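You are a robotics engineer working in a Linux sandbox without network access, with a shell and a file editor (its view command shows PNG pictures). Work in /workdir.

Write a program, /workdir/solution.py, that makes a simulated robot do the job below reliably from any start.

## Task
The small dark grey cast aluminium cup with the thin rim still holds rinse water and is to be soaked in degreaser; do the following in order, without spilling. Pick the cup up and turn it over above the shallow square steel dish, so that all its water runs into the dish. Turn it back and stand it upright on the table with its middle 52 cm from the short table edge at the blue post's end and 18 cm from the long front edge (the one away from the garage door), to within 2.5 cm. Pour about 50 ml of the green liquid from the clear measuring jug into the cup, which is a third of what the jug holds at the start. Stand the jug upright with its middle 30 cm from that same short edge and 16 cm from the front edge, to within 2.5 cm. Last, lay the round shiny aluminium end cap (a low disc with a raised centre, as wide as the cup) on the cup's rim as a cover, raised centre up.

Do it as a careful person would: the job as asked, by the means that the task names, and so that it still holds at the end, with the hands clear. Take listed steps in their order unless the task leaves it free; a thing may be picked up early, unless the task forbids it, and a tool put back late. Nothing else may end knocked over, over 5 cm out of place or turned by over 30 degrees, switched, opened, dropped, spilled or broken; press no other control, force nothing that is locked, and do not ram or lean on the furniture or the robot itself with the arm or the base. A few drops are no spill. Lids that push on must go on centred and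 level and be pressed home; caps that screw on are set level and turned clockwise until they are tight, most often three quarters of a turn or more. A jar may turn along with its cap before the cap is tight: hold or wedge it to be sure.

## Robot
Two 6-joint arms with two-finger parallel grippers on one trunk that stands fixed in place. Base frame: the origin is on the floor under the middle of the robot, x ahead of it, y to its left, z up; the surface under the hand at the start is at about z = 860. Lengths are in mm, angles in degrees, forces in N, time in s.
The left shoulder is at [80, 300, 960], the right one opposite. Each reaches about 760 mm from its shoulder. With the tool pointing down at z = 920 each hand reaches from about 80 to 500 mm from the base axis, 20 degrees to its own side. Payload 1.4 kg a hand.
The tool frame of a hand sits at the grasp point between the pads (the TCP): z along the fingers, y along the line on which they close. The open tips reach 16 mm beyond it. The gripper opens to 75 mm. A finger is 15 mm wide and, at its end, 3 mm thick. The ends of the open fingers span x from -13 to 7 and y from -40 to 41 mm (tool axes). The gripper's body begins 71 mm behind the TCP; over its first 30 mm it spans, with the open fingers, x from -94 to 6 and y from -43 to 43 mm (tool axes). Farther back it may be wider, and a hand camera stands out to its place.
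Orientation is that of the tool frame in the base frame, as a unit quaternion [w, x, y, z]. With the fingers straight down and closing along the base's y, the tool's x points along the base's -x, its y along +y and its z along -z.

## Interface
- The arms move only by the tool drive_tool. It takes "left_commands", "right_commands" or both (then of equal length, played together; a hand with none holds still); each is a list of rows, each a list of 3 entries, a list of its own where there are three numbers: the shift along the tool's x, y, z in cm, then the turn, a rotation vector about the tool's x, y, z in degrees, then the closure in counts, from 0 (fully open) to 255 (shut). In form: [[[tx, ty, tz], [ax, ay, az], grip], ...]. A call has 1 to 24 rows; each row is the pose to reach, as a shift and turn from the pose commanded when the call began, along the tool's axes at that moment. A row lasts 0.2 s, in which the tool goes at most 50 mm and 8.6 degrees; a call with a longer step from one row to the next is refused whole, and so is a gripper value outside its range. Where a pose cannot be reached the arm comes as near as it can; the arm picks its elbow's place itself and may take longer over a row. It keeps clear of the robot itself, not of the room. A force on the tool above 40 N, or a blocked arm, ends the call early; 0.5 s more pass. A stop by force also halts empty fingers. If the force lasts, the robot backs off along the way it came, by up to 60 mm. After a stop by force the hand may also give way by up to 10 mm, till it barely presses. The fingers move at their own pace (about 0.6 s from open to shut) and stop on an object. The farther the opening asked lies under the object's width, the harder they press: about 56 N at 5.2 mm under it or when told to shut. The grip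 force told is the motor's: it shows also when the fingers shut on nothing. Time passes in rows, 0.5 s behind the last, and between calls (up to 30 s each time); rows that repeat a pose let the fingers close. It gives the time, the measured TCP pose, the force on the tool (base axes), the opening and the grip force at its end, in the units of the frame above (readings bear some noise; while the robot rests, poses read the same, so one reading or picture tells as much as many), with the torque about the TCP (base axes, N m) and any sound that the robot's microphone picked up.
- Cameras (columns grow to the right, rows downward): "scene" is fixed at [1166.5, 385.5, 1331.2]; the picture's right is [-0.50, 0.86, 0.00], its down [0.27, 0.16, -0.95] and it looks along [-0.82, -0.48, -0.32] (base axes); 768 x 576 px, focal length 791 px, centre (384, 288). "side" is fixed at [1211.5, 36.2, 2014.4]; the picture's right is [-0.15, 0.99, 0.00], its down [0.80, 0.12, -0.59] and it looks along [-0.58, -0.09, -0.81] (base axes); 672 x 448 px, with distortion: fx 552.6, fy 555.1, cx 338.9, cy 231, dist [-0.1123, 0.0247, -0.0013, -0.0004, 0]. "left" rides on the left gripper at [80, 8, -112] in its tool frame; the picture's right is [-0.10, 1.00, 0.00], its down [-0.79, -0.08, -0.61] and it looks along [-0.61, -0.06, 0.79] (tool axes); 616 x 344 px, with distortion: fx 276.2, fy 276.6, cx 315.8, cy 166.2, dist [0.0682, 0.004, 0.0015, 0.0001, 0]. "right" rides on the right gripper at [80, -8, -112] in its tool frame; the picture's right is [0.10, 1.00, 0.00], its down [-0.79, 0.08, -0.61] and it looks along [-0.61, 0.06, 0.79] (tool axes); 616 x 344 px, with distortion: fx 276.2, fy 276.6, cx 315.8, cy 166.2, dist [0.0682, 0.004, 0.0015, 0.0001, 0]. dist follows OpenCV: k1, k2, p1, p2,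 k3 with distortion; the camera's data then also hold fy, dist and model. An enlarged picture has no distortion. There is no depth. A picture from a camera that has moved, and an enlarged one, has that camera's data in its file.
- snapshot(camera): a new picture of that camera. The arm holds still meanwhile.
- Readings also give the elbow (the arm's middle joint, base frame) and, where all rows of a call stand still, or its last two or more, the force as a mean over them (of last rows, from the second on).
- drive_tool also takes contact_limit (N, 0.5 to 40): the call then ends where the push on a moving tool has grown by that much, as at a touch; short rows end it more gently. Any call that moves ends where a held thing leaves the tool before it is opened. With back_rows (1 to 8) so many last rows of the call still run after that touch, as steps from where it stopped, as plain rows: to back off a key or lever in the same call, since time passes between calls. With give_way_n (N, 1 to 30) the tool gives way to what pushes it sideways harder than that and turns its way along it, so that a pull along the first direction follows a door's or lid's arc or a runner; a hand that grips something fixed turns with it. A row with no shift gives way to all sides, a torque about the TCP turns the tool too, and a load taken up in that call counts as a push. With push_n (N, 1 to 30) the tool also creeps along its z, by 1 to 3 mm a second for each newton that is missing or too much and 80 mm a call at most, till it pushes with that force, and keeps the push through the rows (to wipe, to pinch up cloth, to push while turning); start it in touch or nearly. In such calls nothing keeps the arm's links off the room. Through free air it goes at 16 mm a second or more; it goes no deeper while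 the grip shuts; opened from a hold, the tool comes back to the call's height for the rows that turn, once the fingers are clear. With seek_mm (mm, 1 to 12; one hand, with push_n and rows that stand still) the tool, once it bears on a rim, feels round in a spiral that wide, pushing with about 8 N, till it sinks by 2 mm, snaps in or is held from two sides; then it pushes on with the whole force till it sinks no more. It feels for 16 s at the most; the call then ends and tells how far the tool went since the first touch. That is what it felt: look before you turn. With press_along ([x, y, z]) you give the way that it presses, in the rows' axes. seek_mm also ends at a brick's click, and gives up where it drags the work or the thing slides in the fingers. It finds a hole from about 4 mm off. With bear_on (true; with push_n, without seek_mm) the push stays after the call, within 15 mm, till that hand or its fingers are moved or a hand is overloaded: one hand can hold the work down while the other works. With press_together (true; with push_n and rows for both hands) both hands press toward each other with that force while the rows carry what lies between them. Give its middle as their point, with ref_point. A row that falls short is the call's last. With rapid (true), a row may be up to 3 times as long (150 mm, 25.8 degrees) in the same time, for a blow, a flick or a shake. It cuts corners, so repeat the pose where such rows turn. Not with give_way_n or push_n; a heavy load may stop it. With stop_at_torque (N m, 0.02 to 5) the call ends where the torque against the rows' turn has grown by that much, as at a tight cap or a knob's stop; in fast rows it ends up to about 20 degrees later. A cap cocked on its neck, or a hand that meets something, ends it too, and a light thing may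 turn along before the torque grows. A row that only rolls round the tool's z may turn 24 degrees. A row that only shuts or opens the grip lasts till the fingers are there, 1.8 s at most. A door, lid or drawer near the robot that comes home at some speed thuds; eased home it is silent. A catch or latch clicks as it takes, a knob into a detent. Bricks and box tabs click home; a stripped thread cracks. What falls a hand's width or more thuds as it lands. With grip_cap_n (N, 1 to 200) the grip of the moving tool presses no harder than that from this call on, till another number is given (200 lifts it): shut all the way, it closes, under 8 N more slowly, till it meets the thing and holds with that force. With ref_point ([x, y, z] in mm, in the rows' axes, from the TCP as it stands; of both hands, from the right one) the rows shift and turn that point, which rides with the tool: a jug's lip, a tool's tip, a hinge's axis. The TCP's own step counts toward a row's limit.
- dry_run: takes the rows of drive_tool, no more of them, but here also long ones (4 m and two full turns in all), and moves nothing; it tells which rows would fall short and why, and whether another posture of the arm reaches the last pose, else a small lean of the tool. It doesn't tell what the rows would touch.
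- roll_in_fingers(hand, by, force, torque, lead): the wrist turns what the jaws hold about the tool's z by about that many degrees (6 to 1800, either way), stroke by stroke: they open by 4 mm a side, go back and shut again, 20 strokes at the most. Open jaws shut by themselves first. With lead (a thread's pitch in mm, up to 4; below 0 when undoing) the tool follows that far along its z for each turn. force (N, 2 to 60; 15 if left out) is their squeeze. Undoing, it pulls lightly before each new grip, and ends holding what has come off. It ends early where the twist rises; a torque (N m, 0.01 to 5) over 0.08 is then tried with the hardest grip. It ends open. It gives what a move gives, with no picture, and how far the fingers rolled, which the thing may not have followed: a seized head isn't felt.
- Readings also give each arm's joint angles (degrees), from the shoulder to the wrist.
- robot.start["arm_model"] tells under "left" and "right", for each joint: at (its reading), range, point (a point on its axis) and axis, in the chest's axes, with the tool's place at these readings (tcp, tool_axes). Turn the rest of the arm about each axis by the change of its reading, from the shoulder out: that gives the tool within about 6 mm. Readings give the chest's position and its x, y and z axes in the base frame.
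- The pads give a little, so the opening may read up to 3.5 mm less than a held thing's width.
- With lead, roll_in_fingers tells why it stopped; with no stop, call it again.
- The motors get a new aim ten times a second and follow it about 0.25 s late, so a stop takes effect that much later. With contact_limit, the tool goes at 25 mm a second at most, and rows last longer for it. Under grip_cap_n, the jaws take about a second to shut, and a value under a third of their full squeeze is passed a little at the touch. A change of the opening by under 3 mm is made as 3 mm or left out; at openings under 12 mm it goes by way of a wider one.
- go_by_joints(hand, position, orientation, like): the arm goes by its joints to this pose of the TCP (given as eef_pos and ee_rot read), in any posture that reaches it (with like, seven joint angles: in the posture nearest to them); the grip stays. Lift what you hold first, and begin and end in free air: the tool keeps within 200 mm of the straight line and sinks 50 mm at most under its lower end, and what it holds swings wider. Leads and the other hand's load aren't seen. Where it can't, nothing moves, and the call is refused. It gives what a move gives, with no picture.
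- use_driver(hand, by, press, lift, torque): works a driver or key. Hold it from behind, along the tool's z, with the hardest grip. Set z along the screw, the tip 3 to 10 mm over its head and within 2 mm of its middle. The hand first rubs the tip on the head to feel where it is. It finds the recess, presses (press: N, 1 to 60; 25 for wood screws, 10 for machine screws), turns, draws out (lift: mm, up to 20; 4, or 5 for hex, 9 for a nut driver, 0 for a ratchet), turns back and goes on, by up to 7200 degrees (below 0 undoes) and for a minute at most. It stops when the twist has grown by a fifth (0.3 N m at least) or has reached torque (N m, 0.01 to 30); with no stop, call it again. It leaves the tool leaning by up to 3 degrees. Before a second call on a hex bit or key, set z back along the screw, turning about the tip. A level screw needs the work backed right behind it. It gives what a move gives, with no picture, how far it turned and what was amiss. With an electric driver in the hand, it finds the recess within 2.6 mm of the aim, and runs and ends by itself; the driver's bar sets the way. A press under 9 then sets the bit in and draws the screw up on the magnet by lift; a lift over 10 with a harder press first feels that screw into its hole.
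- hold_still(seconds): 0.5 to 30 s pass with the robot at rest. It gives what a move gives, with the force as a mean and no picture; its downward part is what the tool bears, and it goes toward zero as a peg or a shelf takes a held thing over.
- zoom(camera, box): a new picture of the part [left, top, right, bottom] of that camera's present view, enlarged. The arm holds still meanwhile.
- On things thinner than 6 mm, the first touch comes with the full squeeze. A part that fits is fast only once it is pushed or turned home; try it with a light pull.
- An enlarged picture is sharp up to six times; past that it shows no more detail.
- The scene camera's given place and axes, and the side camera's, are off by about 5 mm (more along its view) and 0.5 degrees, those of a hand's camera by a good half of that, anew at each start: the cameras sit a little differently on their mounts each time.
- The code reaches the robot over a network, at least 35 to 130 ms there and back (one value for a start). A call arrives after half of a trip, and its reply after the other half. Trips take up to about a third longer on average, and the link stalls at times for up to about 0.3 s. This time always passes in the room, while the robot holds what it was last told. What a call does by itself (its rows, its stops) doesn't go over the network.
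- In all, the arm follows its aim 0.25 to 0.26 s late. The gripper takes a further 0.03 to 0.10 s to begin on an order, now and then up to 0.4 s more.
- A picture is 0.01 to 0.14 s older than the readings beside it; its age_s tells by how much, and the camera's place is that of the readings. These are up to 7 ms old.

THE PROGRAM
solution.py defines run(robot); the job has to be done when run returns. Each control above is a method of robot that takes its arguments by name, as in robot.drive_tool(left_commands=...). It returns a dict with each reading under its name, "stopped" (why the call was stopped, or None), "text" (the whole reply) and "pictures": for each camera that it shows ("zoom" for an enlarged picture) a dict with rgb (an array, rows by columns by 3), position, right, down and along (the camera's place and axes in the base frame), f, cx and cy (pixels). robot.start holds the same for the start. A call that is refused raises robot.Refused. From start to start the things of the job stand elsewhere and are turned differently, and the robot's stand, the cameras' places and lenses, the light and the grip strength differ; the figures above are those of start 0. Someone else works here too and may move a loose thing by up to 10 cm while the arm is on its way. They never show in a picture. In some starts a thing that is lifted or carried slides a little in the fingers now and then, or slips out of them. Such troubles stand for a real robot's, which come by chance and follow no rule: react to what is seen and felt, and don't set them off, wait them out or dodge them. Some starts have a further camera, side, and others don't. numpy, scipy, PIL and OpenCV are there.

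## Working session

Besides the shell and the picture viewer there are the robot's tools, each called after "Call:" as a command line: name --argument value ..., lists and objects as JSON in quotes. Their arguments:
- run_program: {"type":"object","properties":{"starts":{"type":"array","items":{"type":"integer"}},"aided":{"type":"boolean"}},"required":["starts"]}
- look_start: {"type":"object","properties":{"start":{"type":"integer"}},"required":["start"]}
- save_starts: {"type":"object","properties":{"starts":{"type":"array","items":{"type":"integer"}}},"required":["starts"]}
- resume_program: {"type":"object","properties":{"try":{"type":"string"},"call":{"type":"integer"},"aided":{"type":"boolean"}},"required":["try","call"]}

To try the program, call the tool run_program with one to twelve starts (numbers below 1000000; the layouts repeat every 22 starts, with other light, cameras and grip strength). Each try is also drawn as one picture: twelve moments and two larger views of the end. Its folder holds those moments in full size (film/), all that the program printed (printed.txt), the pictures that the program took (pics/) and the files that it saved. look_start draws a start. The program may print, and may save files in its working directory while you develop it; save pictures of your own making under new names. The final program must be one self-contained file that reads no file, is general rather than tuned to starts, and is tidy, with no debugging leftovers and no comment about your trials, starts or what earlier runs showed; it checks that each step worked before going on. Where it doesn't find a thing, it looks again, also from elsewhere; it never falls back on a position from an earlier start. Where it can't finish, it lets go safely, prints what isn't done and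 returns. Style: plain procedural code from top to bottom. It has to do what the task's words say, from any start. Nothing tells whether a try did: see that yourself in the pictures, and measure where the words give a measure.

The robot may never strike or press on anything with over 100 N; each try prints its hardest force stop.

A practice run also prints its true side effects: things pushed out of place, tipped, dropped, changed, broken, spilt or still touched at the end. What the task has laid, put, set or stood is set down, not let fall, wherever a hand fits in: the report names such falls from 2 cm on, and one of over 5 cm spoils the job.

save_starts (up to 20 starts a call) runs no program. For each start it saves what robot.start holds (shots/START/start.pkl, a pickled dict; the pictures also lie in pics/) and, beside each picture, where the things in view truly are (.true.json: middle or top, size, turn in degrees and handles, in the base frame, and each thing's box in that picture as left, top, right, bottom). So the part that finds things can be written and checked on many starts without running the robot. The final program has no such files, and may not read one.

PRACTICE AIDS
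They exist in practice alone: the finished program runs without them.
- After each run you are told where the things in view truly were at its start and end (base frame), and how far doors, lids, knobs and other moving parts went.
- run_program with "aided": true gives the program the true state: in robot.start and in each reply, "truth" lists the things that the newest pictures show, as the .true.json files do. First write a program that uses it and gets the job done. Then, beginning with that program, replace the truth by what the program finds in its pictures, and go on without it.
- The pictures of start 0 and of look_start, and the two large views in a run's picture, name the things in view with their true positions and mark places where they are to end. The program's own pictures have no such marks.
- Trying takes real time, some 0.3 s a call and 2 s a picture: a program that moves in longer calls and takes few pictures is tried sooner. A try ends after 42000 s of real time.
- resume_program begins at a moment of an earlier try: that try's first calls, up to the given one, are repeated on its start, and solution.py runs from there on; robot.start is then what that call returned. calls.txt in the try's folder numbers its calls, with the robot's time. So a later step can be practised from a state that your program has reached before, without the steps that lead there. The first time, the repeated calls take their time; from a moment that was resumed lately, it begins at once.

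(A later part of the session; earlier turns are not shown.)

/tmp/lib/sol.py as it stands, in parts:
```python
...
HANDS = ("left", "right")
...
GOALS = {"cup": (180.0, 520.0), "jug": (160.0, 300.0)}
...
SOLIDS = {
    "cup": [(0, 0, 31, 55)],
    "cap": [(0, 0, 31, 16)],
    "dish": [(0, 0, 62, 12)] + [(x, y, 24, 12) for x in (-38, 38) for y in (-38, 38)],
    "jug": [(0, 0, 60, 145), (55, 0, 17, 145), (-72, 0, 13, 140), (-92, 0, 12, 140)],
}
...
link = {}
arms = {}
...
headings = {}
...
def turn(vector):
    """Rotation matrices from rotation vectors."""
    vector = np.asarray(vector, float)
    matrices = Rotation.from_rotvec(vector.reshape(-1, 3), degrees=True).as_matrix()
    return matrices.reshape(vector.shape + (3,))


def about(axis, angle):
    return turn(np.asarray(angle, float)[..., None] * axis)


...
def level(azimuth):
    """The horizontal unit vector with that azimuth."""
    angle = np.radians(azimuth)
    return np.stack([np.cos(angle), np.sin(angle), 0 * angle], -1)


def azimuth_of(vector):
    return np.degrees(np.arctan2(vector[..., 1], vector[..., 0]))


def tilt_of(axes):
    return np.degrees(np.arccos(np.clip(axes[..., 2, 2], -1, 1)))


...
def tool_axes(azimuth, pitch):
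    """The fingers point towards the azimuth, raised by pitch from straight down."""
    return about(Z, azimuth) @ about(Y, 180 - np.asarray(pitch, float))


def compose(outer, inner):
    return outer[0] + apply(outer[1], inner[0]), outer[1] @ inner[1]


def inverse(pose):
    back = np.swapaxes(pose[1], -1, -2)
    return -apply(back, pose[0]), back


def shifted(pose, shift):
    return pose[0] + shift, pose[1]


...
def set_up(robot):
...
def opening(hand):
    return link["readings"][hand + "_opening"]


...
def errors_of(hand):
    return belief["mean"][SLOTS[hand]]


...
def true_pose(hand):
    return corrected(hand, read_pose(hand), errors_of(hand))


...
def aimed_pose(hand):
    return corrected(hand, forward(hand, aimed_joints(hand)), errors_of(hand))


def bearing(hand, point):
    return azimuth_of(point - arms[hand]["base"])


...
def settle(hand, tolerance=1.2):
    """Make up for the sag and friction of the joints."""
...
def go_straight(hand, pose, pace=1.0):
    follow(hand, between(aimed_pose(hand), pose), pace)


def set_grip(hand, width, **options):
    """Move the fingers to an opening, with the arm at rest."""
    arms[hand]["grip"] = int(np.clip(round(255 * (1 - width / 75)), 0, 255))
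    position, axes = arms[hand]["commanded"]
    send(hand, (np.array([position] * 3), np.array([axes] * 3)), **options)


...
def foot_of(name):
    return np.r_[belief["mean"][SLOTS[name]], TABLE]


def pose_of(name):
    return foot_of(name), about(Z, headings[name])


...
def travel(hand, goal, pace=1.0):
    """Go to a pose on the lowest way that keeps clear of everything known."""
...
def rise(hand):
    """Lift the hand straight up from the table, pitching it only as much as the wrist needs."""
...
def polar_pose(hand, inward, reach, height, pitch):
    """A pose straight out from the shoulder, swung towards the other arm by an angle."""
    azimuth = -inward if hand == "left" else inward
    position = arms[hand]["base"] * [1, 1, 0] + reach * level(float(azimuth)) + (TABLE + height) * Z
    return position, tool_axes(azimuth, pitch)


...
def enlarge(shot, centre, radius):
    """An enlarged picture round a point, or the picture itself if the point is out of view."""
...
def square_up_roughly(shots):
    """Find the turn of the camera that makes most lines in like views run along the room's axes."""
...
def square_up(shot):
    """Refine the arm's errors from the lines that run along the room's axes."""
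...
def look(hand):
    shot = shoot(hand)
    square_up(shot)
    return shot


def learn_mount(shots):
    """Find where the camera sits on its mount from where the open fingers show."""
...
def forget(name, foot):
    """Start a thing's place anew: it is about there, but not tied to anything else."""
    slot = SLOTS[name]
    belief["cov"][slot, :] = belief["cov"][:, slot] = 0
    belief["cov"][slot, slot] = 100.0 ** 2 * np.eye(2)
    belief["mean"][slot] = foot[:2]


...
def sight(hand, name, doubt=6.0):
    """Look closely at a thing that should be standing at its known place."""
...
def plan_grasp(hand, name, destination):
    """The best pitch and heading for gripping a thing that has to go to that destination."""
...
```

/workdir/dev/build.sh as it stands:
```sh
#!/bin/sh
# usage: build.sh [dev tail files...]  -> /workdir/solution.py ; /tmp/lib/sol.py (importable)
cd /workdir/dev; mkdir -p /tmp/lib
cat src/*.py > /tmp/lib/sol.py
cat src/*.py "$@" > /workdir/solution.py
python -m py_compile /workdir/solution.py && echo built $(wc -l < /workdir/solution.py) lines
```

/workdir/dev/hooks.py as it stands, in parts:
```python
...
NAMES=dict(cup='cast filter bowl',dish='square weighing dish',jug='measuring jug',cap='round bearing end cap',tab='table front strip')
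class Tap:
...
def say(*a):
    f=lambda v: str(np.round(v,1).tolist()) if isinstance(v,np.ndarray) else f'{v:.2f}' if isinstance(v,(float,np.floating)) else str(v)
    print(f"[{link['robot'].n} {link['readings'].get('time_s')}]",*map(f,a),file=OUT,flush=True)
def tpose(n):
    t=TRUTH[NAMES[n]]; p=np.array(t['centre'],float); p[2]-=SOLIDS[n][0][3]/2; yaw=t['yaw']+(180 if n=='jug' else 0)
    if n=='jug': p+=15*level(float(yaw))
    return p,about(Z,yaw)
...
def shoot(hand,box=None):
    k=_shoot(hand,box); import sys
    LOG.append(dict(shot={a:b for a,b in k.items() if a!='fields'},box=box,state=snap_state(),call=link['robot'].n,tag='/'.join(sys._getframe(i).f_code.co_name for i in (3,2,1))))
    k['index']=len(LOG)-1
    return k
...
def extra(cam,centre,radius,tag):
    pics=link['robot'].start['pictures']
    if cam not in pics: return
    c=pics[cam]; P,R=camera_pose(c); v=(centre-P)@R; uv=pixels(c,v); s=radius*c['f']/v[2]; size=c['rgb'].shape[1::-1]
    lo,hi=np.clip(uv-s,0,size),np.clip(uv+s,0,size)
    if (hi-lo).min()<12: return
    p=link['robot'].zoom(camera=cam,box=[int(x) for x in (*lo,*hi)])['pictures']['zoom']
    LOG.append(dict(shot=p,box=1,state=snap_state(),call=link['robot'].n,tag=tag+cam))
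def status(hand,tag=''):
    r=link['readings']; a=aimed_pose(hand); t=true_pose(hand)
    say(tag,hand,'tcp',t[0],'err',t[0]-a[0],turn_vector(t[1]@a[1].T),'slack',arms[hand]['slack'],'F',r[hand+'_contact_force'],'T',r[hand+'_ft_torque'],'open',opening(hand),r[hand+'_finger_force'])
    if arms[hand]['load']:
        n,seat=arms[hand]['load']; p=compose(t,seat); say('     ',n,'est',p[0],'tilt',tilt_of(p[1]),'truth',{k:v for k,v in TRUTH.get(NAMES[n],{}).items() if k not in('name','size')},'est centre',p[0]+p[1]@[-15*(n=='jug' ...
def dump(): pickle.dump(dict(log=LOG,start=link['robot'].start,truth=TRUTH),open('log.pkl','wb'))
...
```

View /tmp/a.png

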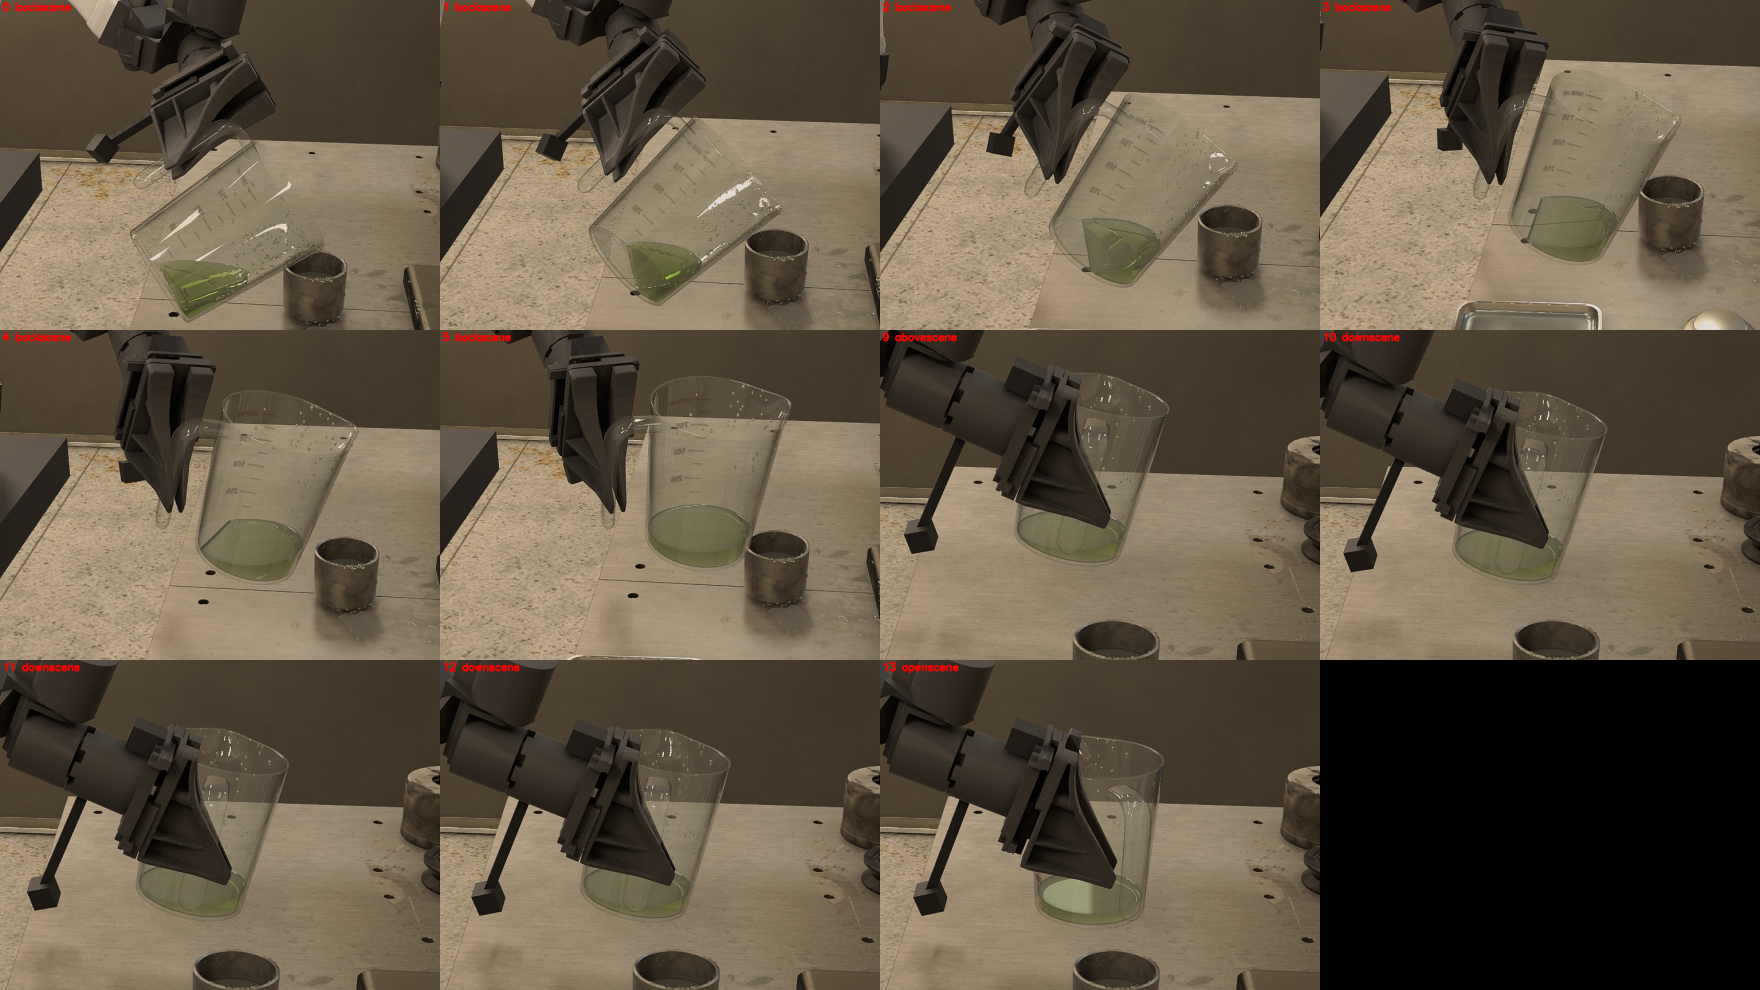

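```bash
cd /workdir/dev && cat >> hooks.py <<'E'
def tsurvey(hands=HANDS):
    for h in HANDS: rise(h)
    for n in SOLIDS:
        if NAMES[n] not in TRUTH: link['robot'].snapshot(camera='right')
        p,R=tpose(n); forget(n,p); headings[n]=azimuth_of(R[:,0])
    t=TRUTH[NAMES['tab']]['top']; forget('corner',np.array([t[0]-135,t[1]+790]))
    for h in hands:
        shots=[]
        for v in [(0,320,250,30),(32,350,250,30),(0,220,200,14)]:
            travel(h,polar_pose(h,*v)); shots.append(shoot(h))
        square_up_roughly(shots); learn_mount(shots)
        for k in shots: square_up(k)
        say(h,errors_of(h))
def inhand(h,n,tag):
    link['robot'].snapshot(camera=h)
    t=TRUTH[NAMES[n]]; p,R=true_pose(h); est=compose((p,R),arms[h]['load'][1]) if arms[h]['load'] else None
    say(tag,'open',opening(h),'tilt',t.get('tilt'),'est',tilt_of(est[1]) if est else '', 'centre in tool',R.T@(np.array(t['centre'])-p),'handle',R.T@(np.array(t['handles'][0])-p) if 'handles' in t else '','z',t['centre'][2],'yaw',t['yaw'])
E
cat > x3.py <<'E'
def goal_of(n): return foot_of('corner')+[GOALS[n][0],-GOALS[n][1],0]
def approach(h,name,grasp,facing,width):
    set_grip(h,width)
    for back in (120,50,0):
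        tool=compose((foot_of(name),about(Z,headings[name] if name=='jug' else facing)),grasp)
        pose=shifted(tool,-back*tool[1][:,2])
        travel(h,pose) if back==120 else go_straight(h,pose,0.5)
        settle(h)
        if back: sight(h,name)
    return tool
def run(robot):
    set_up(Tap(robot))
    try:
        tsurvey(); h='right'
        room,pitch,facing=plan_grasp(h,'cap',foot_of('cap'))
        for z,width,ahead in ((7,66,1.5),(4,66,1.5),(4,66,-3),(0,75,1.5),(0,75,-3)):
          try:
            ax=tool_axes(0,pitch); grasp=(np.array([ahead,0,z])-ax@[7,0,16],ax)
            tool=approach(h,'cap',grasp,facing,width); status(h,f'cap z{z} a{ahead} p{pitch}')
            set_grip(h,0); k=look(h); enlarge(k,foot_of('cap')+10*Z,40); extra('scene',foot_of('cap')+10*Z,60,'cap'); inhand(h,'cap','  shut')
            low=aimed_pose(h); go_straight(h,shifted(low,15*Z),0.3); inhand(h,'cap','  up')
            link['robot'].hold_still(seconds=3); inhand(h,'cap','  held'); go_straight(h,low,0.3)
          except Trouble as e: say(e)
          set_grip(h,width); t=aimed_pose(h); go_straight(h,shifted(t,5*Z-70*t[1][:,2])); forget('cap',tpose('cap')[0])
        travel(h,polar_pose(h,-40,240,200,20)); h='left'
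        for pitch,height,deep in ((70,66,0),(76,80,10),(62,62,-6)):
          try:
            grasp=(np.array([-95,-deep,height*1.]),tool_axes(-90,pitch))
            tool=approach(h,'jug',grasp,0,30); status(h,f'jug p{pitch} h{height} d{deep}'); inhand(h,'jug','  open')
            set_grip(h,0); arms[h]['load']='jug',compose(inverse(true_pose(h)),pose_of('jug')); inhand(h,'jug','  shut')
            low=aimed_pose(h); go_straight(h,shifted(low,20*Z),0.3); settle(h); inhand(h,'jug','  up')
            R=about(Z,bearing(h,low[0])+65-headings['jug'])@low[1]; hi=(low[0]*[0.9,1,1]+100*Z,R); travel(h,hi,0.5); inhand(h,'jug','  high')
            axis=level(bearing(h,low[0])+65+90)
            for a in (30,55,30,0,55,0):
                go_straight(h,(hi[0]+a*0.6*Z,turn(axis*a)@R),0.5); inhand(h,'jug',f'  tip {a}')
            travel(h,shifted(low,25*Z),0.5); settle(h); go_straight(h,shifted(low,-3*Z),0.15); inhand(h,'jug','  down')
          except Trouble as e: say(e)
          arms[h]['load']=None; set_grip(h,30); inhand(h,'jug','  free'); t=aimed_pose(h); go_straight(h,shifted(t,5*Z-70*t[1][:,2])); p,R=tpose('jug'); forget('jug',p); headings['jug']=azimuth_of(R[:,0])
    finally: dump()
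E
sed -i '/^def tsurvey/,/say(h,errors_of/d' x1.py; ./build.sh hooks.py x3.py
```

```text
built 1055 lines
```

Call:
run_program --starts '[3,13]' --aided true

```text
start 3: the program ran to its end; ended at 324 s after 280 calls; force stops 0; side effects: none; picture: runs/011_start3/film.png
truly, at the start (base frame, mm): cast filter bowl middle [558.0, 13.0, 888.0], turned -92.0 degrees; square weighing dish middle [458.0, -187.0, 866.0], turned -40.0 degrees; table front strip top [475.0, -270.0, 860.0], turned -90.0 degrees; measuring jug middle [488.0, 287.0, 932.0], turned -90.0 degrees; round bearing end cap middle [590.0, -100.0, 868.0], turned -90.0 degrees; steel spur gear middle [675.0, -405.0, 874.0], turned -90.0 degrees; set-screw shaft collar middle [650.0, -480.0, 867.0], turned -90.0 degrees; dark v-belt sheave middle [754.0, 302.0, 872.0], turned -90.0 degrees
truly, at the end (base frame, mm): cast filter bowl middle [558.0, 13.0, 888.0], turned -92.0 degrees; square weighing dish middle [421.0, -104.0, 866.0], turned -39.0 degrees; table front strip top [475.0, -270.0, 860.0], turned -90.0 degrees; measuring jug middle [521.0, 272.0, 932.0], turned -79.0 degrees; round bearing end cap middle [592.0, -96.0, 868.0], turned -84.0 degrees; bearing inner ring middle [771.0, 163.0, 892.0], turned to 0.0 degrees (shut 0.0, open 360.0); black pillow block bearing middle [773.0, 163.0, 893.0], turned -90.0 degrees; dark v-belt sheave middle [754.0, 302.0, 872.0], turned -90.0 degrees; polished stepped shaft middle [822.0, 277.0, 873.0], turned -90.0 degrees; split coupling cover middle [760.0, 426.0, 892.0], turned -90.0 degrees; set-screw shaft collar middle [650.0, -480.0, 867.0], turned -90.0 degrees
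truly, parts that move: bearing inner ring turns from 0 (shut) to 360 (open) degrees: 0 at the start, 0 to 0 on the way, 0 at the end; long puller jaw turns from -4 (shut) to 45 (open) degrees: -0 at the start, -0 to -0 on the way, -0 at the end

start 13: the program ran to its end; ended at 320 s after 290 calls; force stops 0; side effects: none; picture: runs/011_start13/film.png
truly, at the start (base frame, mm): cast filter bowl middle [498.0, 72.0, 888.0], turned -5.0 degrees; square weighing dish middle [463.0, -155.0, 866.0], turned 43.0 degrees; table front strip top [525.0, -220.0, 860.0], turned -90.0 degrees; measuring jug middle [595.0, 372.0, 932.0], turned -90.0 degrees; round bearing end cap middle [640.0, -50.0, 868.0], turned -90.0 degrees; set-screw shaft collar middle [700.0, -430.0, 867.0], turned -90.0 degrees; steel spur gear middle [725.0, -355.0, 874.0], turned -90.0 degrees; tin with rust-guard oil middle [715.0, -545.0, 882.0], turned -90.0 degrees; dark v-belt sheave middle [804.0, 352.0, 872.0], turned -90.0 degrees; scrubbing brush middle [815.0, -365.0, 877.0], turned -8.0 degrees; bearing inner ring middle [821.0, 213.0, 892.0], turned to 0.0 degrees (shut 0.0, open 360.0); black pillow block bearing middle [823.0, 213.0, 893.0], turned -90.0 degrees; push-type grease gun middle [822.0, -455.0, 879.0], turned 2.0 degrees; split coupling cover middle [810.0, 476.0, 892.0], turned -90.0 degrees
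truly, at the end (base frame, mm): cast filter bowl middle [498.0, 72.0, 888.0], turned -5.0 degrees; square weighing dish middle [463.0, -155.0, 866.0], turned 43.0 degrees; table front strip top [525.0, -220.0, 860.0], turned -90.0 degrees; measuring jug middle [625.0, 368.0, 932.0], turned -68.0 degrees; round bearing end cap middle [637.0, -60.0, 868.0], turned -90.0 degrees; dark v-belt sheave middle [804.0, 352.0, 872.0], turned -90.0 degrees; bearing inner ring middle [821.0, 213.0, 892.0], turned to 0.0 degrees (shut 0.0, open 360.0); black pillow block bearing middle [823.0, 213.0, 893.0], turned -90.0 degrees; polished stepped shaft middle [872.0, 327.0, 873.0], turned -90.0 degrees; split coupling cover middle [810.0, 476.0, 892.0], turned -90.0 degrees; long puller jaw middle [928.0, 335.0, 868.0], turned to -0.0 degrees (shut -4.0, open 45.0); short puller jaw middle [949.0, 303.0, 868.0], turned to -0.0 degrees (shut -4.0, open 45.0); two-jaw gear puller middle [966.0, 333.0, 871.0], turned -146.0 degrees; corroded stub shaft middle [965.0, 139.0, 874.0], turned -90.0 degrees; puller forcing screw middle [1007.0, 361.0, 868.0], turned to 1440.0 degrees (shut 0.0, open 6912.0)
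truly, parts that move: bearing inner ring turns from 0 (shut) to 360 (open) degrees: 0 at the start, 0 to 0 on the way, 0 at the end; long puller jaw turns from -4 (shut) to 45 (open) degrees: -0 at the start, -0 to -0 on the way, -0 at the end; short puller jaw turns from -4 (shut) to 45 (open) degrees: -0 at the start, -0 to -0 on the way, -0 at the end; puller forcing screw turns from 0 (shut) to 6912 (open) degrees: 1440 at the start, 1440 to 1440 on the way, 1440 at the end
```

```bash
cd /workdir && for s in 3 13; do grep -v ' fit' runs/011_start$s/dev.txt | sed 's/slack.*F /F /; s/centre in tool/c/' | cut -c1-150; done; python dev/show.py 011_start3 | tr ' ' '\n' | grep -E 'run/enlarge|capscene' | tr '\n' ' '
```

```text
[8 11.1] left [0.6, 0.1, 0.0, 0.3, -1.5, -1.5, 0.3, 0.4, -2.1, 1.6, 2.7, 0.2]
[14 18.1] right [-0.6, 0.1, 0.1, 0.6, 0.4, 4.2, -2.1, 0.6, 2.5, 3.5, -1.7, 0.4]
[27 32.2] cap z7 a1.5 p45.0 right tcp [587.1, -102.6, 883.5] err [0.4, 0.5, 0.3] [-0.4, -0.2, 0.2] F [-5.4, -1.7, 0.2] T [-0.03, 0.06, -0.02] open 66.
[32 33.6]   shut open 43.60 tilt 0 est  c [10.4, 2.8, 13.2] handle  z 868.00 yaw -90.00
[34 35.3]   up open 43.60 tilt 1 est  c [11.1, 2.0, 13.9] handle  z 869.00 yaw -90.00
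[36 35.3]   held open 43.60 tilt 1 est  c [11.1, 2.0, 13.9] handle  z 869.00 yaw -90.00
[54 57.0] cap z4 a1.5 p45.0 right tcp [587.9, -102.9, 880.2] err [1.4, 0.1, -0.1] [-0.0, -0.2, -0.1] F [-2.0, -0.5, 0.9] T [-0.05, 0.06, -0.01] open 6
[59 58.4]   shut open 60.80 tilt 0 est  c [6.6, 1.7, 10.5] handle  z 868.00 yaw -90.00
[61 60.0]   up open 60.80 tilt 1 est  c [7.0, 2.1, 10.4] handle  z 869.00 yaw -90.00
[63 60.0]   held open 60.80 tilt 1 est  c [7.0, 2.1, 10.4] handle  z 869.00 yaw -90.00
[80 80.6] cap z4 a-3 p45.0 right tcp [579.8, -105.2, 880.4] err [-0.2, -0.0, 0.1] [-0.1, 0.2, 0.3] F [-3.0, -0.9, 0.4] T [-0.01, 0.06, -0.03] open 65.
[85 82.4]   shut open 0.00 tilt 0 est  c [6.0, 4.5, 24.1] handle  z 868.00 yaw -84.00
[87 84.0]   up open 0.00 tilt 0 est  c [4.6, 4.6, 26.7] handle  z 868.00 yaw -84.00
[89 84.0]   held open 0.00 tilt 0 est  c [4.6, 4.6, 26.7] handle  z 868.00 yaw -84.00
[106 104.9] cap z0 a1.5 p45.0 right tcp [588.9, -95.1, 875.9] err [-0.5, 0.7, -0.4] [0.3, 0.1, -0.1] F [-7.0, -2.9, 0.1] T [0.02, 0.06, -0.06] open 75
[111 106.5]   shut open 61.20 tilt 0 est  c [3.8, 0.6, 9.1] handle  z 868.00 yaw -84.00
[113 108.2]   up open 61.20 tilt 2 est  c [4.2, 0.4, 9.3] handle  z 870.00 yaw -84.00
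[115 108.2]   held open 61.20 tilt 2 est  c [4.2, 0.4, 9.3] handle  z 870.00 yaw -84.00
[134 130.7] cap z0 a-3 p45.0 right tcp [585.6, -98.1, 873.8] err [1.0, -0.0, -2.5] [0.1, -0.1, 0.0] F [3.5, 1.3, 1.8] T [-0.14, 0.14, -0.05] open 75.0
[139 132.1]   shut open 61.20 tilt 0 est  c [-2.8, 0.9, 10.8] handle  z 868.00 yaw -84.00
[141 133.8]   up open 61.20 tilt 2 est  c [-2.3, 1.2, 11.2] handle  z 869.00 yaw -84.00
[143 133.8]   held open 61.20 tilt 2 est  c [-2.3, 1.2, 11.2] handle  z 869.00 yaw -84.00
[157 157.7] jug p70 h66 d0 left tcp [493.2, 208.6, 925.8] err [0.4, 0.6, -0.2] [-0.1, -0.1, -0.3] F [-3.7, 0.2, 0.8] T [0.05, 0.04, -0.04] open 30.20 
[158 157.7]   open open 30.20 tilt 0 est  c [-4.0, 78.3, -7.7] handle [-11.6, -1.7, -9.7] z 932.00 yaw -90.00
[160 159.2]   shut open 9.20 tilt 0 est 0.00 c [-3.1, 77.9, -7.8] handle [-10.7, -2.0, -10.0] z 933.00 yaw -90.00
[165 163.7]   up open 9.00 tilt 2 est 1.10 c [0.8, 78.7, -7.2] handle [-9.8, -1.4, -9.7] z 947.00 yaw -90.00
[167 167.6]   high open 9.00 tilt 3 est 1.69 c [0.5, 76.6, -5.8] handle [-9.8, -3.9, -8.7] z 1022.00 yaw -125.00
[169 171.0]   tip 30 open 9.00 tilt 31 est 29.02 c [1.4, 76.6, -5.7] handle [-9.6, -3.8, -8.1] z 1008.00 yaw -124.00
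[171 173.9]   tip 55 open 9.00 tilt 54 est 52.08 c [1.8, 76.8, -5.3] handle [-9.2, -2.7, -7.1] z 1005.00 yaw -125.00
[173 176.8]   tip 30 open 9.00 tilt 32 est 29.53 c [1.0, 78.9, -6.7] handle [-10.2, -2.1, -8.9] z 1009.00 yaw -124.00
[175 180.1]   tip 0 open 9.00 tilt 3 est 1.34 c [0.8, 78.4, -7.2] handle [-9.8, -1.5, -8.3] z 1028.00 yaw -125.00
[177 185.4]   tip 55 open 9.00 tilt 54 est 52.30 c [1.8, 77.5, -5.2] handle [-9.3, -2.9, -7.6] z 1002.00 yaw -124.00
[179 190.7]   tip 0 open 9.00 tilt 3 est 1.20 c [0.9, 78.5, -6.5] handle [-9.5, -1.1, -9.2] z 1028.00 yaw -125.00
[185 199.8]   down open 8.60 tilt 3 est 1.78 c [0.6, 77.5, -7.6] handle [-10.0, -2.6, -11.9] z 935.00 yaw -91.00
[187 201.3]   free open 29.60 tilt 0 est  c [8.4, 75.4, -4.7] handle [-0.3, -5.6, -3.7] z 932.00 yaw -87.00
[203 216.9] jug p76 h80 d10 left tcp [514.3, 201.3, 939.6] err [1.4, 0.3, -0.4] [0.0, -0.1, -0.2] F [-2.3, -0.5, -0.7] T [-0.04, 0.01, 0.03] open 29.6
[204 216.9]   open open 29.60 tilt 0 est  c [10.4, 78.0, -10.1] handle [0.7, -1.2, -4.3] z 932.00 yaw -83.00
[206 218.4]   shut open 9.40 tilt 1 est 0.00 c [11.6, 78.8, -9.7] handle [1.1, -0.4, -4.5] z 933.00 yaw -83.00
[211 222.9]   up open 9.20 tilt 2 est 0.98 c [14.0, 79.3, -8.1] handle [3.0, 0.0, -3.9] z 949.00 yaw -84.00
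[213 227.0]   high open 9.20 tilt 4 est 1.79 c [14.2, 76.4, -6.9] handle [1.5, -3.3, -3.1] z 1023.00 yaw -122.00
[215 230.3]   tip 30 open 9.20 tilt 31 est 29.15 c [15.3, 76.3, -6.8] handle [2.5, -3.4, -2.8] z 1012.00 yaw -121.00
[217 233.2]   tip 55 open 9.00 tilt 55 est 52.66 c [15.3, 76.6, -3.4] handle [3.4, -3.4, -2.6] z 1011.00 yaw -123.00
[219 236.2]   tip 30 open 9.00 tilt 32 est 29.64 c [14.8, 78.5, -5.8] handle [2.3, -1.4, -4.4] z 1013.00 yaw -124.00
[221 239.5]   tip 0 open 9.00 tilt 4 est 1.64 c [14.3, 78.5, -5.2] handle [2.7, -1.5, -4.7] z 1028.00 yaw -124.00
[223 244.8]   tip 55 open 9.00 tilt 55 est 52.91 c [15.0, 76.8, -3.6] handle [3.5, -3.3, -2.9] z 1010.00 yaw -123.00
[225 250.1]   tip 0 open 9.00 tilt 4 est 1.65 c [14.5, 77.8, -4.9] handle [2.9, -2.1, -4.2] z 1027.00 yaw -124.00
[230 258.5]   down open 8.80 tilt 3 est 1.88 c [12.8, 80.8, -5.5] handle [2.4, 0.5, -5.3] z 936.00 yaw -87.00
[232 260.0]   free open 29.80 tilt 0 est  c [22.9, 74.8, -1.8] handle [13.5, -5.6, 7.0] z 932.00 yaw -81.00
[249 276.9] jug p62 h62 d-6 left tcp [525.7, 194.1, 920.9] err [-0.3, -0.2, -1.1] [0.0, 0.2, -0.4] F [-3.9, 0.5, 0.2] T [0.05, 0.03, 0.04] open 29.80 
[250 276.9]   open open 29.80 tilt 0 est  c [-10.3, 80.8, -4.0] handle [-18.4, 0.4, -6.0] z 932.00 yaw -79.00
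[252 278.4]   shut open 9.60 tilt 0 est 0.00 c [-9.4, 78.7, -4.1] handle [-18.2, -0.6, -6.4] z 933.00 yaw -79.00
[257 282.9]   up open 9.60 tilt 2 est 1.09 c [-6.2, 79.6, -2.5] handle [-16.9, -1.0, -5.5] z 947.00 yaw -79.00
[259 287.8]   high open 9.60 tilt 4 est 2.18 c [-6.3, 77.4, -2.3] handle [-17.3, -3.3, -5.1] z 1022.00 yaw -124.00
[261 291.1]   tip 30 open 9.60 tilt 31 est 28.51 c [-6.2, 77.3, -2.5] handle [-17.0, -3.4, -4.6] z 1010.00 yaw -123.00
[263 294.0]   tip 55 open 9.60 tilt 54 est 52.13 c [-5.9, 77.2, -1.7] handle [-16.9, -2.7, -3.4] z 1001.00 yaw -122.00
[265 296.9]   tip 30 open 9.60 tilt 32 est 29.55 c [-5.6, 78.5, -2.3] handle [-17.4, -1.5, -5.4] z 1007.00 yaw -123.00
[267 300.2]   tip 0 open 9.60 tilt 4 est 2.29 c [-5.2, 79.5, -2.8] handle [-16.5, -1.3, -5.3] z 1025.00 yaw -124.00
[269 305.6]   tip 55 open 9.60 tilt 54 est 52.08 c [-5.1, 77.4, -1.6] handle [-17.0, -2.7, -4.5] z 1000.00 yaw -122.00
[271 310.9]   tip 0 open 9.60 tilt 4 est 2.26 c [-5.3, 78.7, -3.3] handle [-16.7, -0.7, -5.8] z 1024.00 yaw -124.00
[277 321.0]   down open 9.60 tilt 3 est 1.52 c [-7.7, 80.7, -3.1] handle [-17.9, 0.3, -6.2] z 936.00 yaw -79.00
[279 322.5]   free open 29.60 tilt 0 est  c [-0.1, 79.7, 0.9] handle [-8.3, -0.9, -0.2] z 932.00 yaw -79.00
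[8 10.6] left [-0.0, 0.5, 0.4, 2.5, 1.7, 3.1, -4.9, -4.7, 0.2, 12.9, -6.9, 2.2]
[14 17.3] right [0.1, -0.3, -0.2, -1.4, -1.0, -1.2, -1.2, -0.0, -0.6, -7.2, 3.1, -1.2]
[31 35.0] cap z7 a1.5 p45.0 right tcp [637.9, -54.7, 882.6] err [0.7, 0.0, -0.7] [-0.0, -0.1, -0.0] F [3.0, 0.4, 1.2] T [-0.02, 0.04, -0.03] open 66.0
[36 36.4]   shut open 43.60 tilt 0 est  c [6.8, 2.1, 12.9] handle  z 868.00 yaw -90.00
[38 37.9]   up open 43.60 tilt 2 est  c [7.1, 1.5, 13.0] handle  z 871.00 yaw -90.00
[40 37.9]   held open 43.60 tilt 2 est  c [7.1, 1.5, 13.0] handle  z 871.00 yaw -90.00
[60 60.3] cap z4 a1.5 p45.0 right tcp [633.9, -56.3, 875.5] err [-1.1, -0.2, -4.7] [-0.3, 0.4, 0.1] F [4.3, 1.7, 0.7] T [-0.03, 0.04, 0.02] open 65.60
[65 61.7]   shut open 60.90 tilt 0 est  c [0.5, 1.5, 9.9] handle  z 868.00 yaw -90.00
[67 63.1]   up open 60.90 tilt 2 est  c [1.3, 1.2, 9.8] handle  z 871.00 yaw -90.00
[69 63.1]   held open 60.90 tilt 2 est  c [1.3, 1.2, 9.8] handle  z 871.00 yaw -90.00
[87 83.7] cap z4 a-3 p45.0 right tcp [630.1, -57.7, 879.4] err [0.3, 0.3, -0.9] [0.0, -0.0, -0.0] F [-0.1, -0.1, 0.3] T [0.05, -0.03, 0.02] open 65.90
[92 85.0]   shut open 60.80 tilt 0 est  c [0.6, 0.7, 15.2] handle  z 868.00 yaw -89.00
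[94 86.5]   up open 60.80 tilt 1 est  c [1.3, 0.6, 15.7] handle  z 871.00 yaw -89.00
[96 86.5]   held open 60.80 tilt 2 est  c [1.3, 0.6, 15.7] handle  z 871.00 yaw -89.00
[116 109.1] cap z0 a1.5 p45.0 right tcp [633.8, -59.6, 875.1] err [1.5, -0.8, -1.2] [0.0, 0.1, -0.2] F [-2.4, 0.4, 0.3] T [-0.04, 0.01, -0.01] open 74
[121 110.5]   shut open 60.90 tilt 0 est  c [1.5, 2.1, 8.4] handle  z 868.00 yaw -90.00
[123 111.9]   up open 60.90 tilt 2 est  c [1.8, 1.7, 8.6] handle  z 875.00 yaw -90.00
[125 111.9]   held open 60.90 tilt 2 est  c [1.8, 1.7, 8.6] handle  z 875.00 yaw -90.00
[145 134.6] cap z0 a-3 p45.0 right tcp [628.6, -63.7, 876.3] err [0.6, 0.0, 0.1] [0.0, 0.0, -0.0] F [1.9, 2.0, 0.5] T [0.03, 0.06, 0.02] open 74.90 0.
[150 136.5]   shut open 60.80 tilt 0 est  c [-2.8, -0.1, 12.4] handle  z 868.00 yaw -90.00
[152 137.9]   up open 60.80 tilt 1 est  c [-2.0, 0.0, 12.5] handle  z 871.00 yaw -90.00
[154 137.9]   held open 60.80 tilt 1 est  c [-2.0, 0.0, 12.5] handle  z 871.00 yaw -90.00
[171 164.9] jug p70 h66 d0 left tcp [599.4, 293.2, 923.6] err [-0.2, 0.6, -2.4] [0.1, 0.5, 0.1] F [-2.2, 0.3, -0.9] T [0.07, -0.07, 0.01] open 30.10 0
[172 164.9]   open open 30.10 tilt 0 est  c [-7.2, 79.8, -4.6] handle [-14.5, -0.2, -8.0] z 932.00 yaw -89.00
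[174 166.4]   shut open 9.30 tilt 0 est 0.00 c [-6.3, 80.4, -4.9] handle [-14.9, 0.5, -7.5] z 933.00 yaw -89.00
[179 170.8]   up open 9.30 tilt 3 est 2.19 c [-1.8, 79.6, -4.2] handle [-11.4, -0.6, -7.5] z 939.00 yaw -89.00
[181 173.8]   high open 8.90 tilt 8 est 2.60 c [3.0, 78.2, -0.7] handle [-6.2, -1.7, -6.7] z 1011.00 yaw -118.00
[183 177.0]   tip 30 open 8.90 tilt 32 est 29.87 c [2.5, 78.7, -0.9] handle [-7.6, -0.9, -7.4] z 1005.00 yaw -117.00
[185 179.8]   tip 55 open 8.90 tilt 56 est 53.92 c [2.3, 78.9, -0.5] handle [-7.5, -1.2, -7.0] z 999.00 yaw -119.00
[187 182.6]   tip 30 open 8.90 tilt 33 est 30.60 c [2.8, 81.2, -2.7] handle [-7.9, 1.2, -7.6] z 1002.00 yaw -117.00
[189 185.8]   tip 0 open 8.40 tilt 9 est 3.06 c [6.7, 80.6, -8.8] handle [-3.9, 0.9, -11.7] z 1016.00 yaw -115.00
[191 191.1]   tip 55 open 8.40 tilt 56 est 53.55 c [5.0, 78.7, -6.9] handle [-6.1, -1.6, -9.9] z 1000.00 yaw -115.00
[193 196.3]   tip 0 open 8.40 tilt 9 est 3.05 c [6.7, 80.6, -9.4] handle [-4.5, 0.4, -11.0] z 1015.00 yaw -115.00
[197 202.4]   down open 8.40 tilt 5 est 2.83 c [3.7, 81.1, -8.0] handle [-6.0, 1.1, -9.8] z 937.00 yaw -88.00
[199 203.8]   free open 30.40 tilt 0 est  c [15.7, 77.7, -4.2] handle [4.3, -1.6, 5.3] z 932.00 yaw -80.00
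[215 218.6] jug p76 h80 d10 left tcp [629.4, 294.1, 939.4] err [1.0, 0.4, -0.6] [-0.0, 0.1, 0.1] F [-2.2, 0.7, 0.8] T [-0.02, -0.07, 0.05] open 30.20 
[216 218.6]   open open 30.20 tilt 0 est  c [9.5, 78.6, -7.3] handle [-0.7, -1.2, 0.2] z 932.00 yaw -73.00
[218 220.4]   shut open 9.70 tilt 0 est 0.00 c [10.3, 79.4, -7.0] handle [0.0, -0.1, -0.2] z 933.00 yaw -74.00
[223 224.7]   up open 9.60 tilt 3 est 2.40 c [14.0, 79.0, -5.5] handle [2.9, -1.5, -0.6] z 939.00 yaw -75.00
[225 228.5]   high open 9.60 tilt 5 est 3.20 c [14.5, 78.1, -5.6] handle [2.1, -0.9, 0.0] z 1017.00 yaw -109.00
[227 231.7]   tip 30 open 9.60 tilt 32 est 30.38 c [14.3, 78.2, -5.7] handle [1.1, -1.5, 0.7] z 1012.00 yaw -107.00
[229 234.5]   tip 55 open 9.60 tilt 56 est 54.45 c [13.4, 77.5, -5.0] handle [1.6, -2.0, 0.8] z 1008.00 yaw -104.00
[231 237.3]   tip 30 open 9.60 tilt 33 est 31.32 c [13.2, 79.9, -6.2] handle [1.2, 0.5, -0.6] z 1008.00 yaw -107.00
[233 240.6]   tip 0 open 9.60 tilt 4 est 2.94 c [14.3, 80.4, -6.9] handle [2.8, 0.2, -1.3] z 1023.00 yaw -109.00
[235 245.8]   tip 55 open 9.60 tilt 56 est 54.24 c [14.2, 78.0, -4.8] handle [0.8, -1.7, 0.6] z 1009.00 yaw -105.00
[237 251.0]   tip 0 open 9.60 tilt 5 est 3.24 c [14.4, 80.5, -6.5] handle [2.2, 1.2, -1.4] z 1021.00 yaw -109.00
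[242 259.0]   down open 9.60 tilt 3 est 1.65 c [12.8, 80.5, -4.6] handle [1.1, 0.9, 0.3] z 935.00 yaw -75.00
[244 260.4]   free open 29.50 tilt 0 est  c [24.9, 77.8, -2.3] handle [14.3, -1.9, 10.8] z 932.00 yaw -70.00
[259 274.6] jug p62 h62 d-6 left tcp [641.8, 291.0, 922.8] err [-0.3, -0.1, 0.8] [0.1, -0.1, -0.3] F [-6.0, -0.1, 0.2] T [0.0, -0.04, -0.02] open 29.6
[260 274.6]   open open 29.60 tilt 0 est  c [-9.4, 81.5, -1.6] handle [-16.9, 0.8, -4.8] z 932.00 yaw -70.00
[262 276.2]   shut open 9.60 tilt 0 est 0.00 c [-8.0, 79.8, -1.9] handle [-17.0, -0.1, -4.2] z 933.00 yaw -70.00
[267 280.5]   up open 9.60 tilt 3 est 2.25 c [-4.0, 80.8, 0.1] handle [-13.8, 0.4, -2.7] z 936.00 yaw -69.00
[269 285.1]   high open 9.60 tilt 6 est 4.17 c [-3.3, 79.3, -0.6] handle [-14.2, -1.4, -4.1] z 1010.00 yaw -113.00
[271 288.3]   tip 30 open 9.60 tilt 32 est 30.38 c [-4.1, 78.6, -1.0] handle [-15.2, -1.4, -3.7] z 1006.00 yaw -112.00
[273 291.1]   tip 55 open 9.60 tilt 56 est 54.18 c [-4.5, 78.1, -0.4] handle [-15.3, -0.8, -3.8] z 1001.00 yaw -110.00
[275 293.9]   tip 30 open 9.60 tilt 34 est 31.81 c [-2.9, 81.8, -2.0] handle [-14.6, 1.6, -4.5] z 997.00 yaw -111.00
[277 297.2]   tip 0 open 9.60 tilt 6 est 4.41 c [-2.7, 81.1, -2.3] handle [-13.9, 0.9, -4.0] z 1014.00 yaw -113.00
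[279 302.4]   tip 55 open 9.60 tilt 56 est 53.79 c [-4.6, 78.7, 0.4] handle [-15.9, -1.6, -2.9] z 1000.00 yaw -110.00
[281 307.6]   tip 0 open 9.60 tilt 6 est 4.32 c [-2.2, 80.8, -1.4] handle [-13.5, 0.9, -4.9] z 1013.00 yaw -113.00
[287 317.2]   down open 9.60 tilt 3 est 2.01 c [-5.5, 81.4, -0.6] handle [-16.1, 2.1, -4.2] z 936.00 yaw -69.00
[289 318.7]   free open 29.50 tilt 0 est  c [4.7, 78.5, 3.5] handle [-4.2, -1.6, 3.6] z 932.00 yaw -68.00
11:run/enlarge/shoot 12:capscene 18:run/enlarge/shoot 19:capscene 25:run/enlarge/shoot 26:capscene 32:run/enlarge/shoot 33:capscene 39:run/enlarge/shoot 40:capscene 
```

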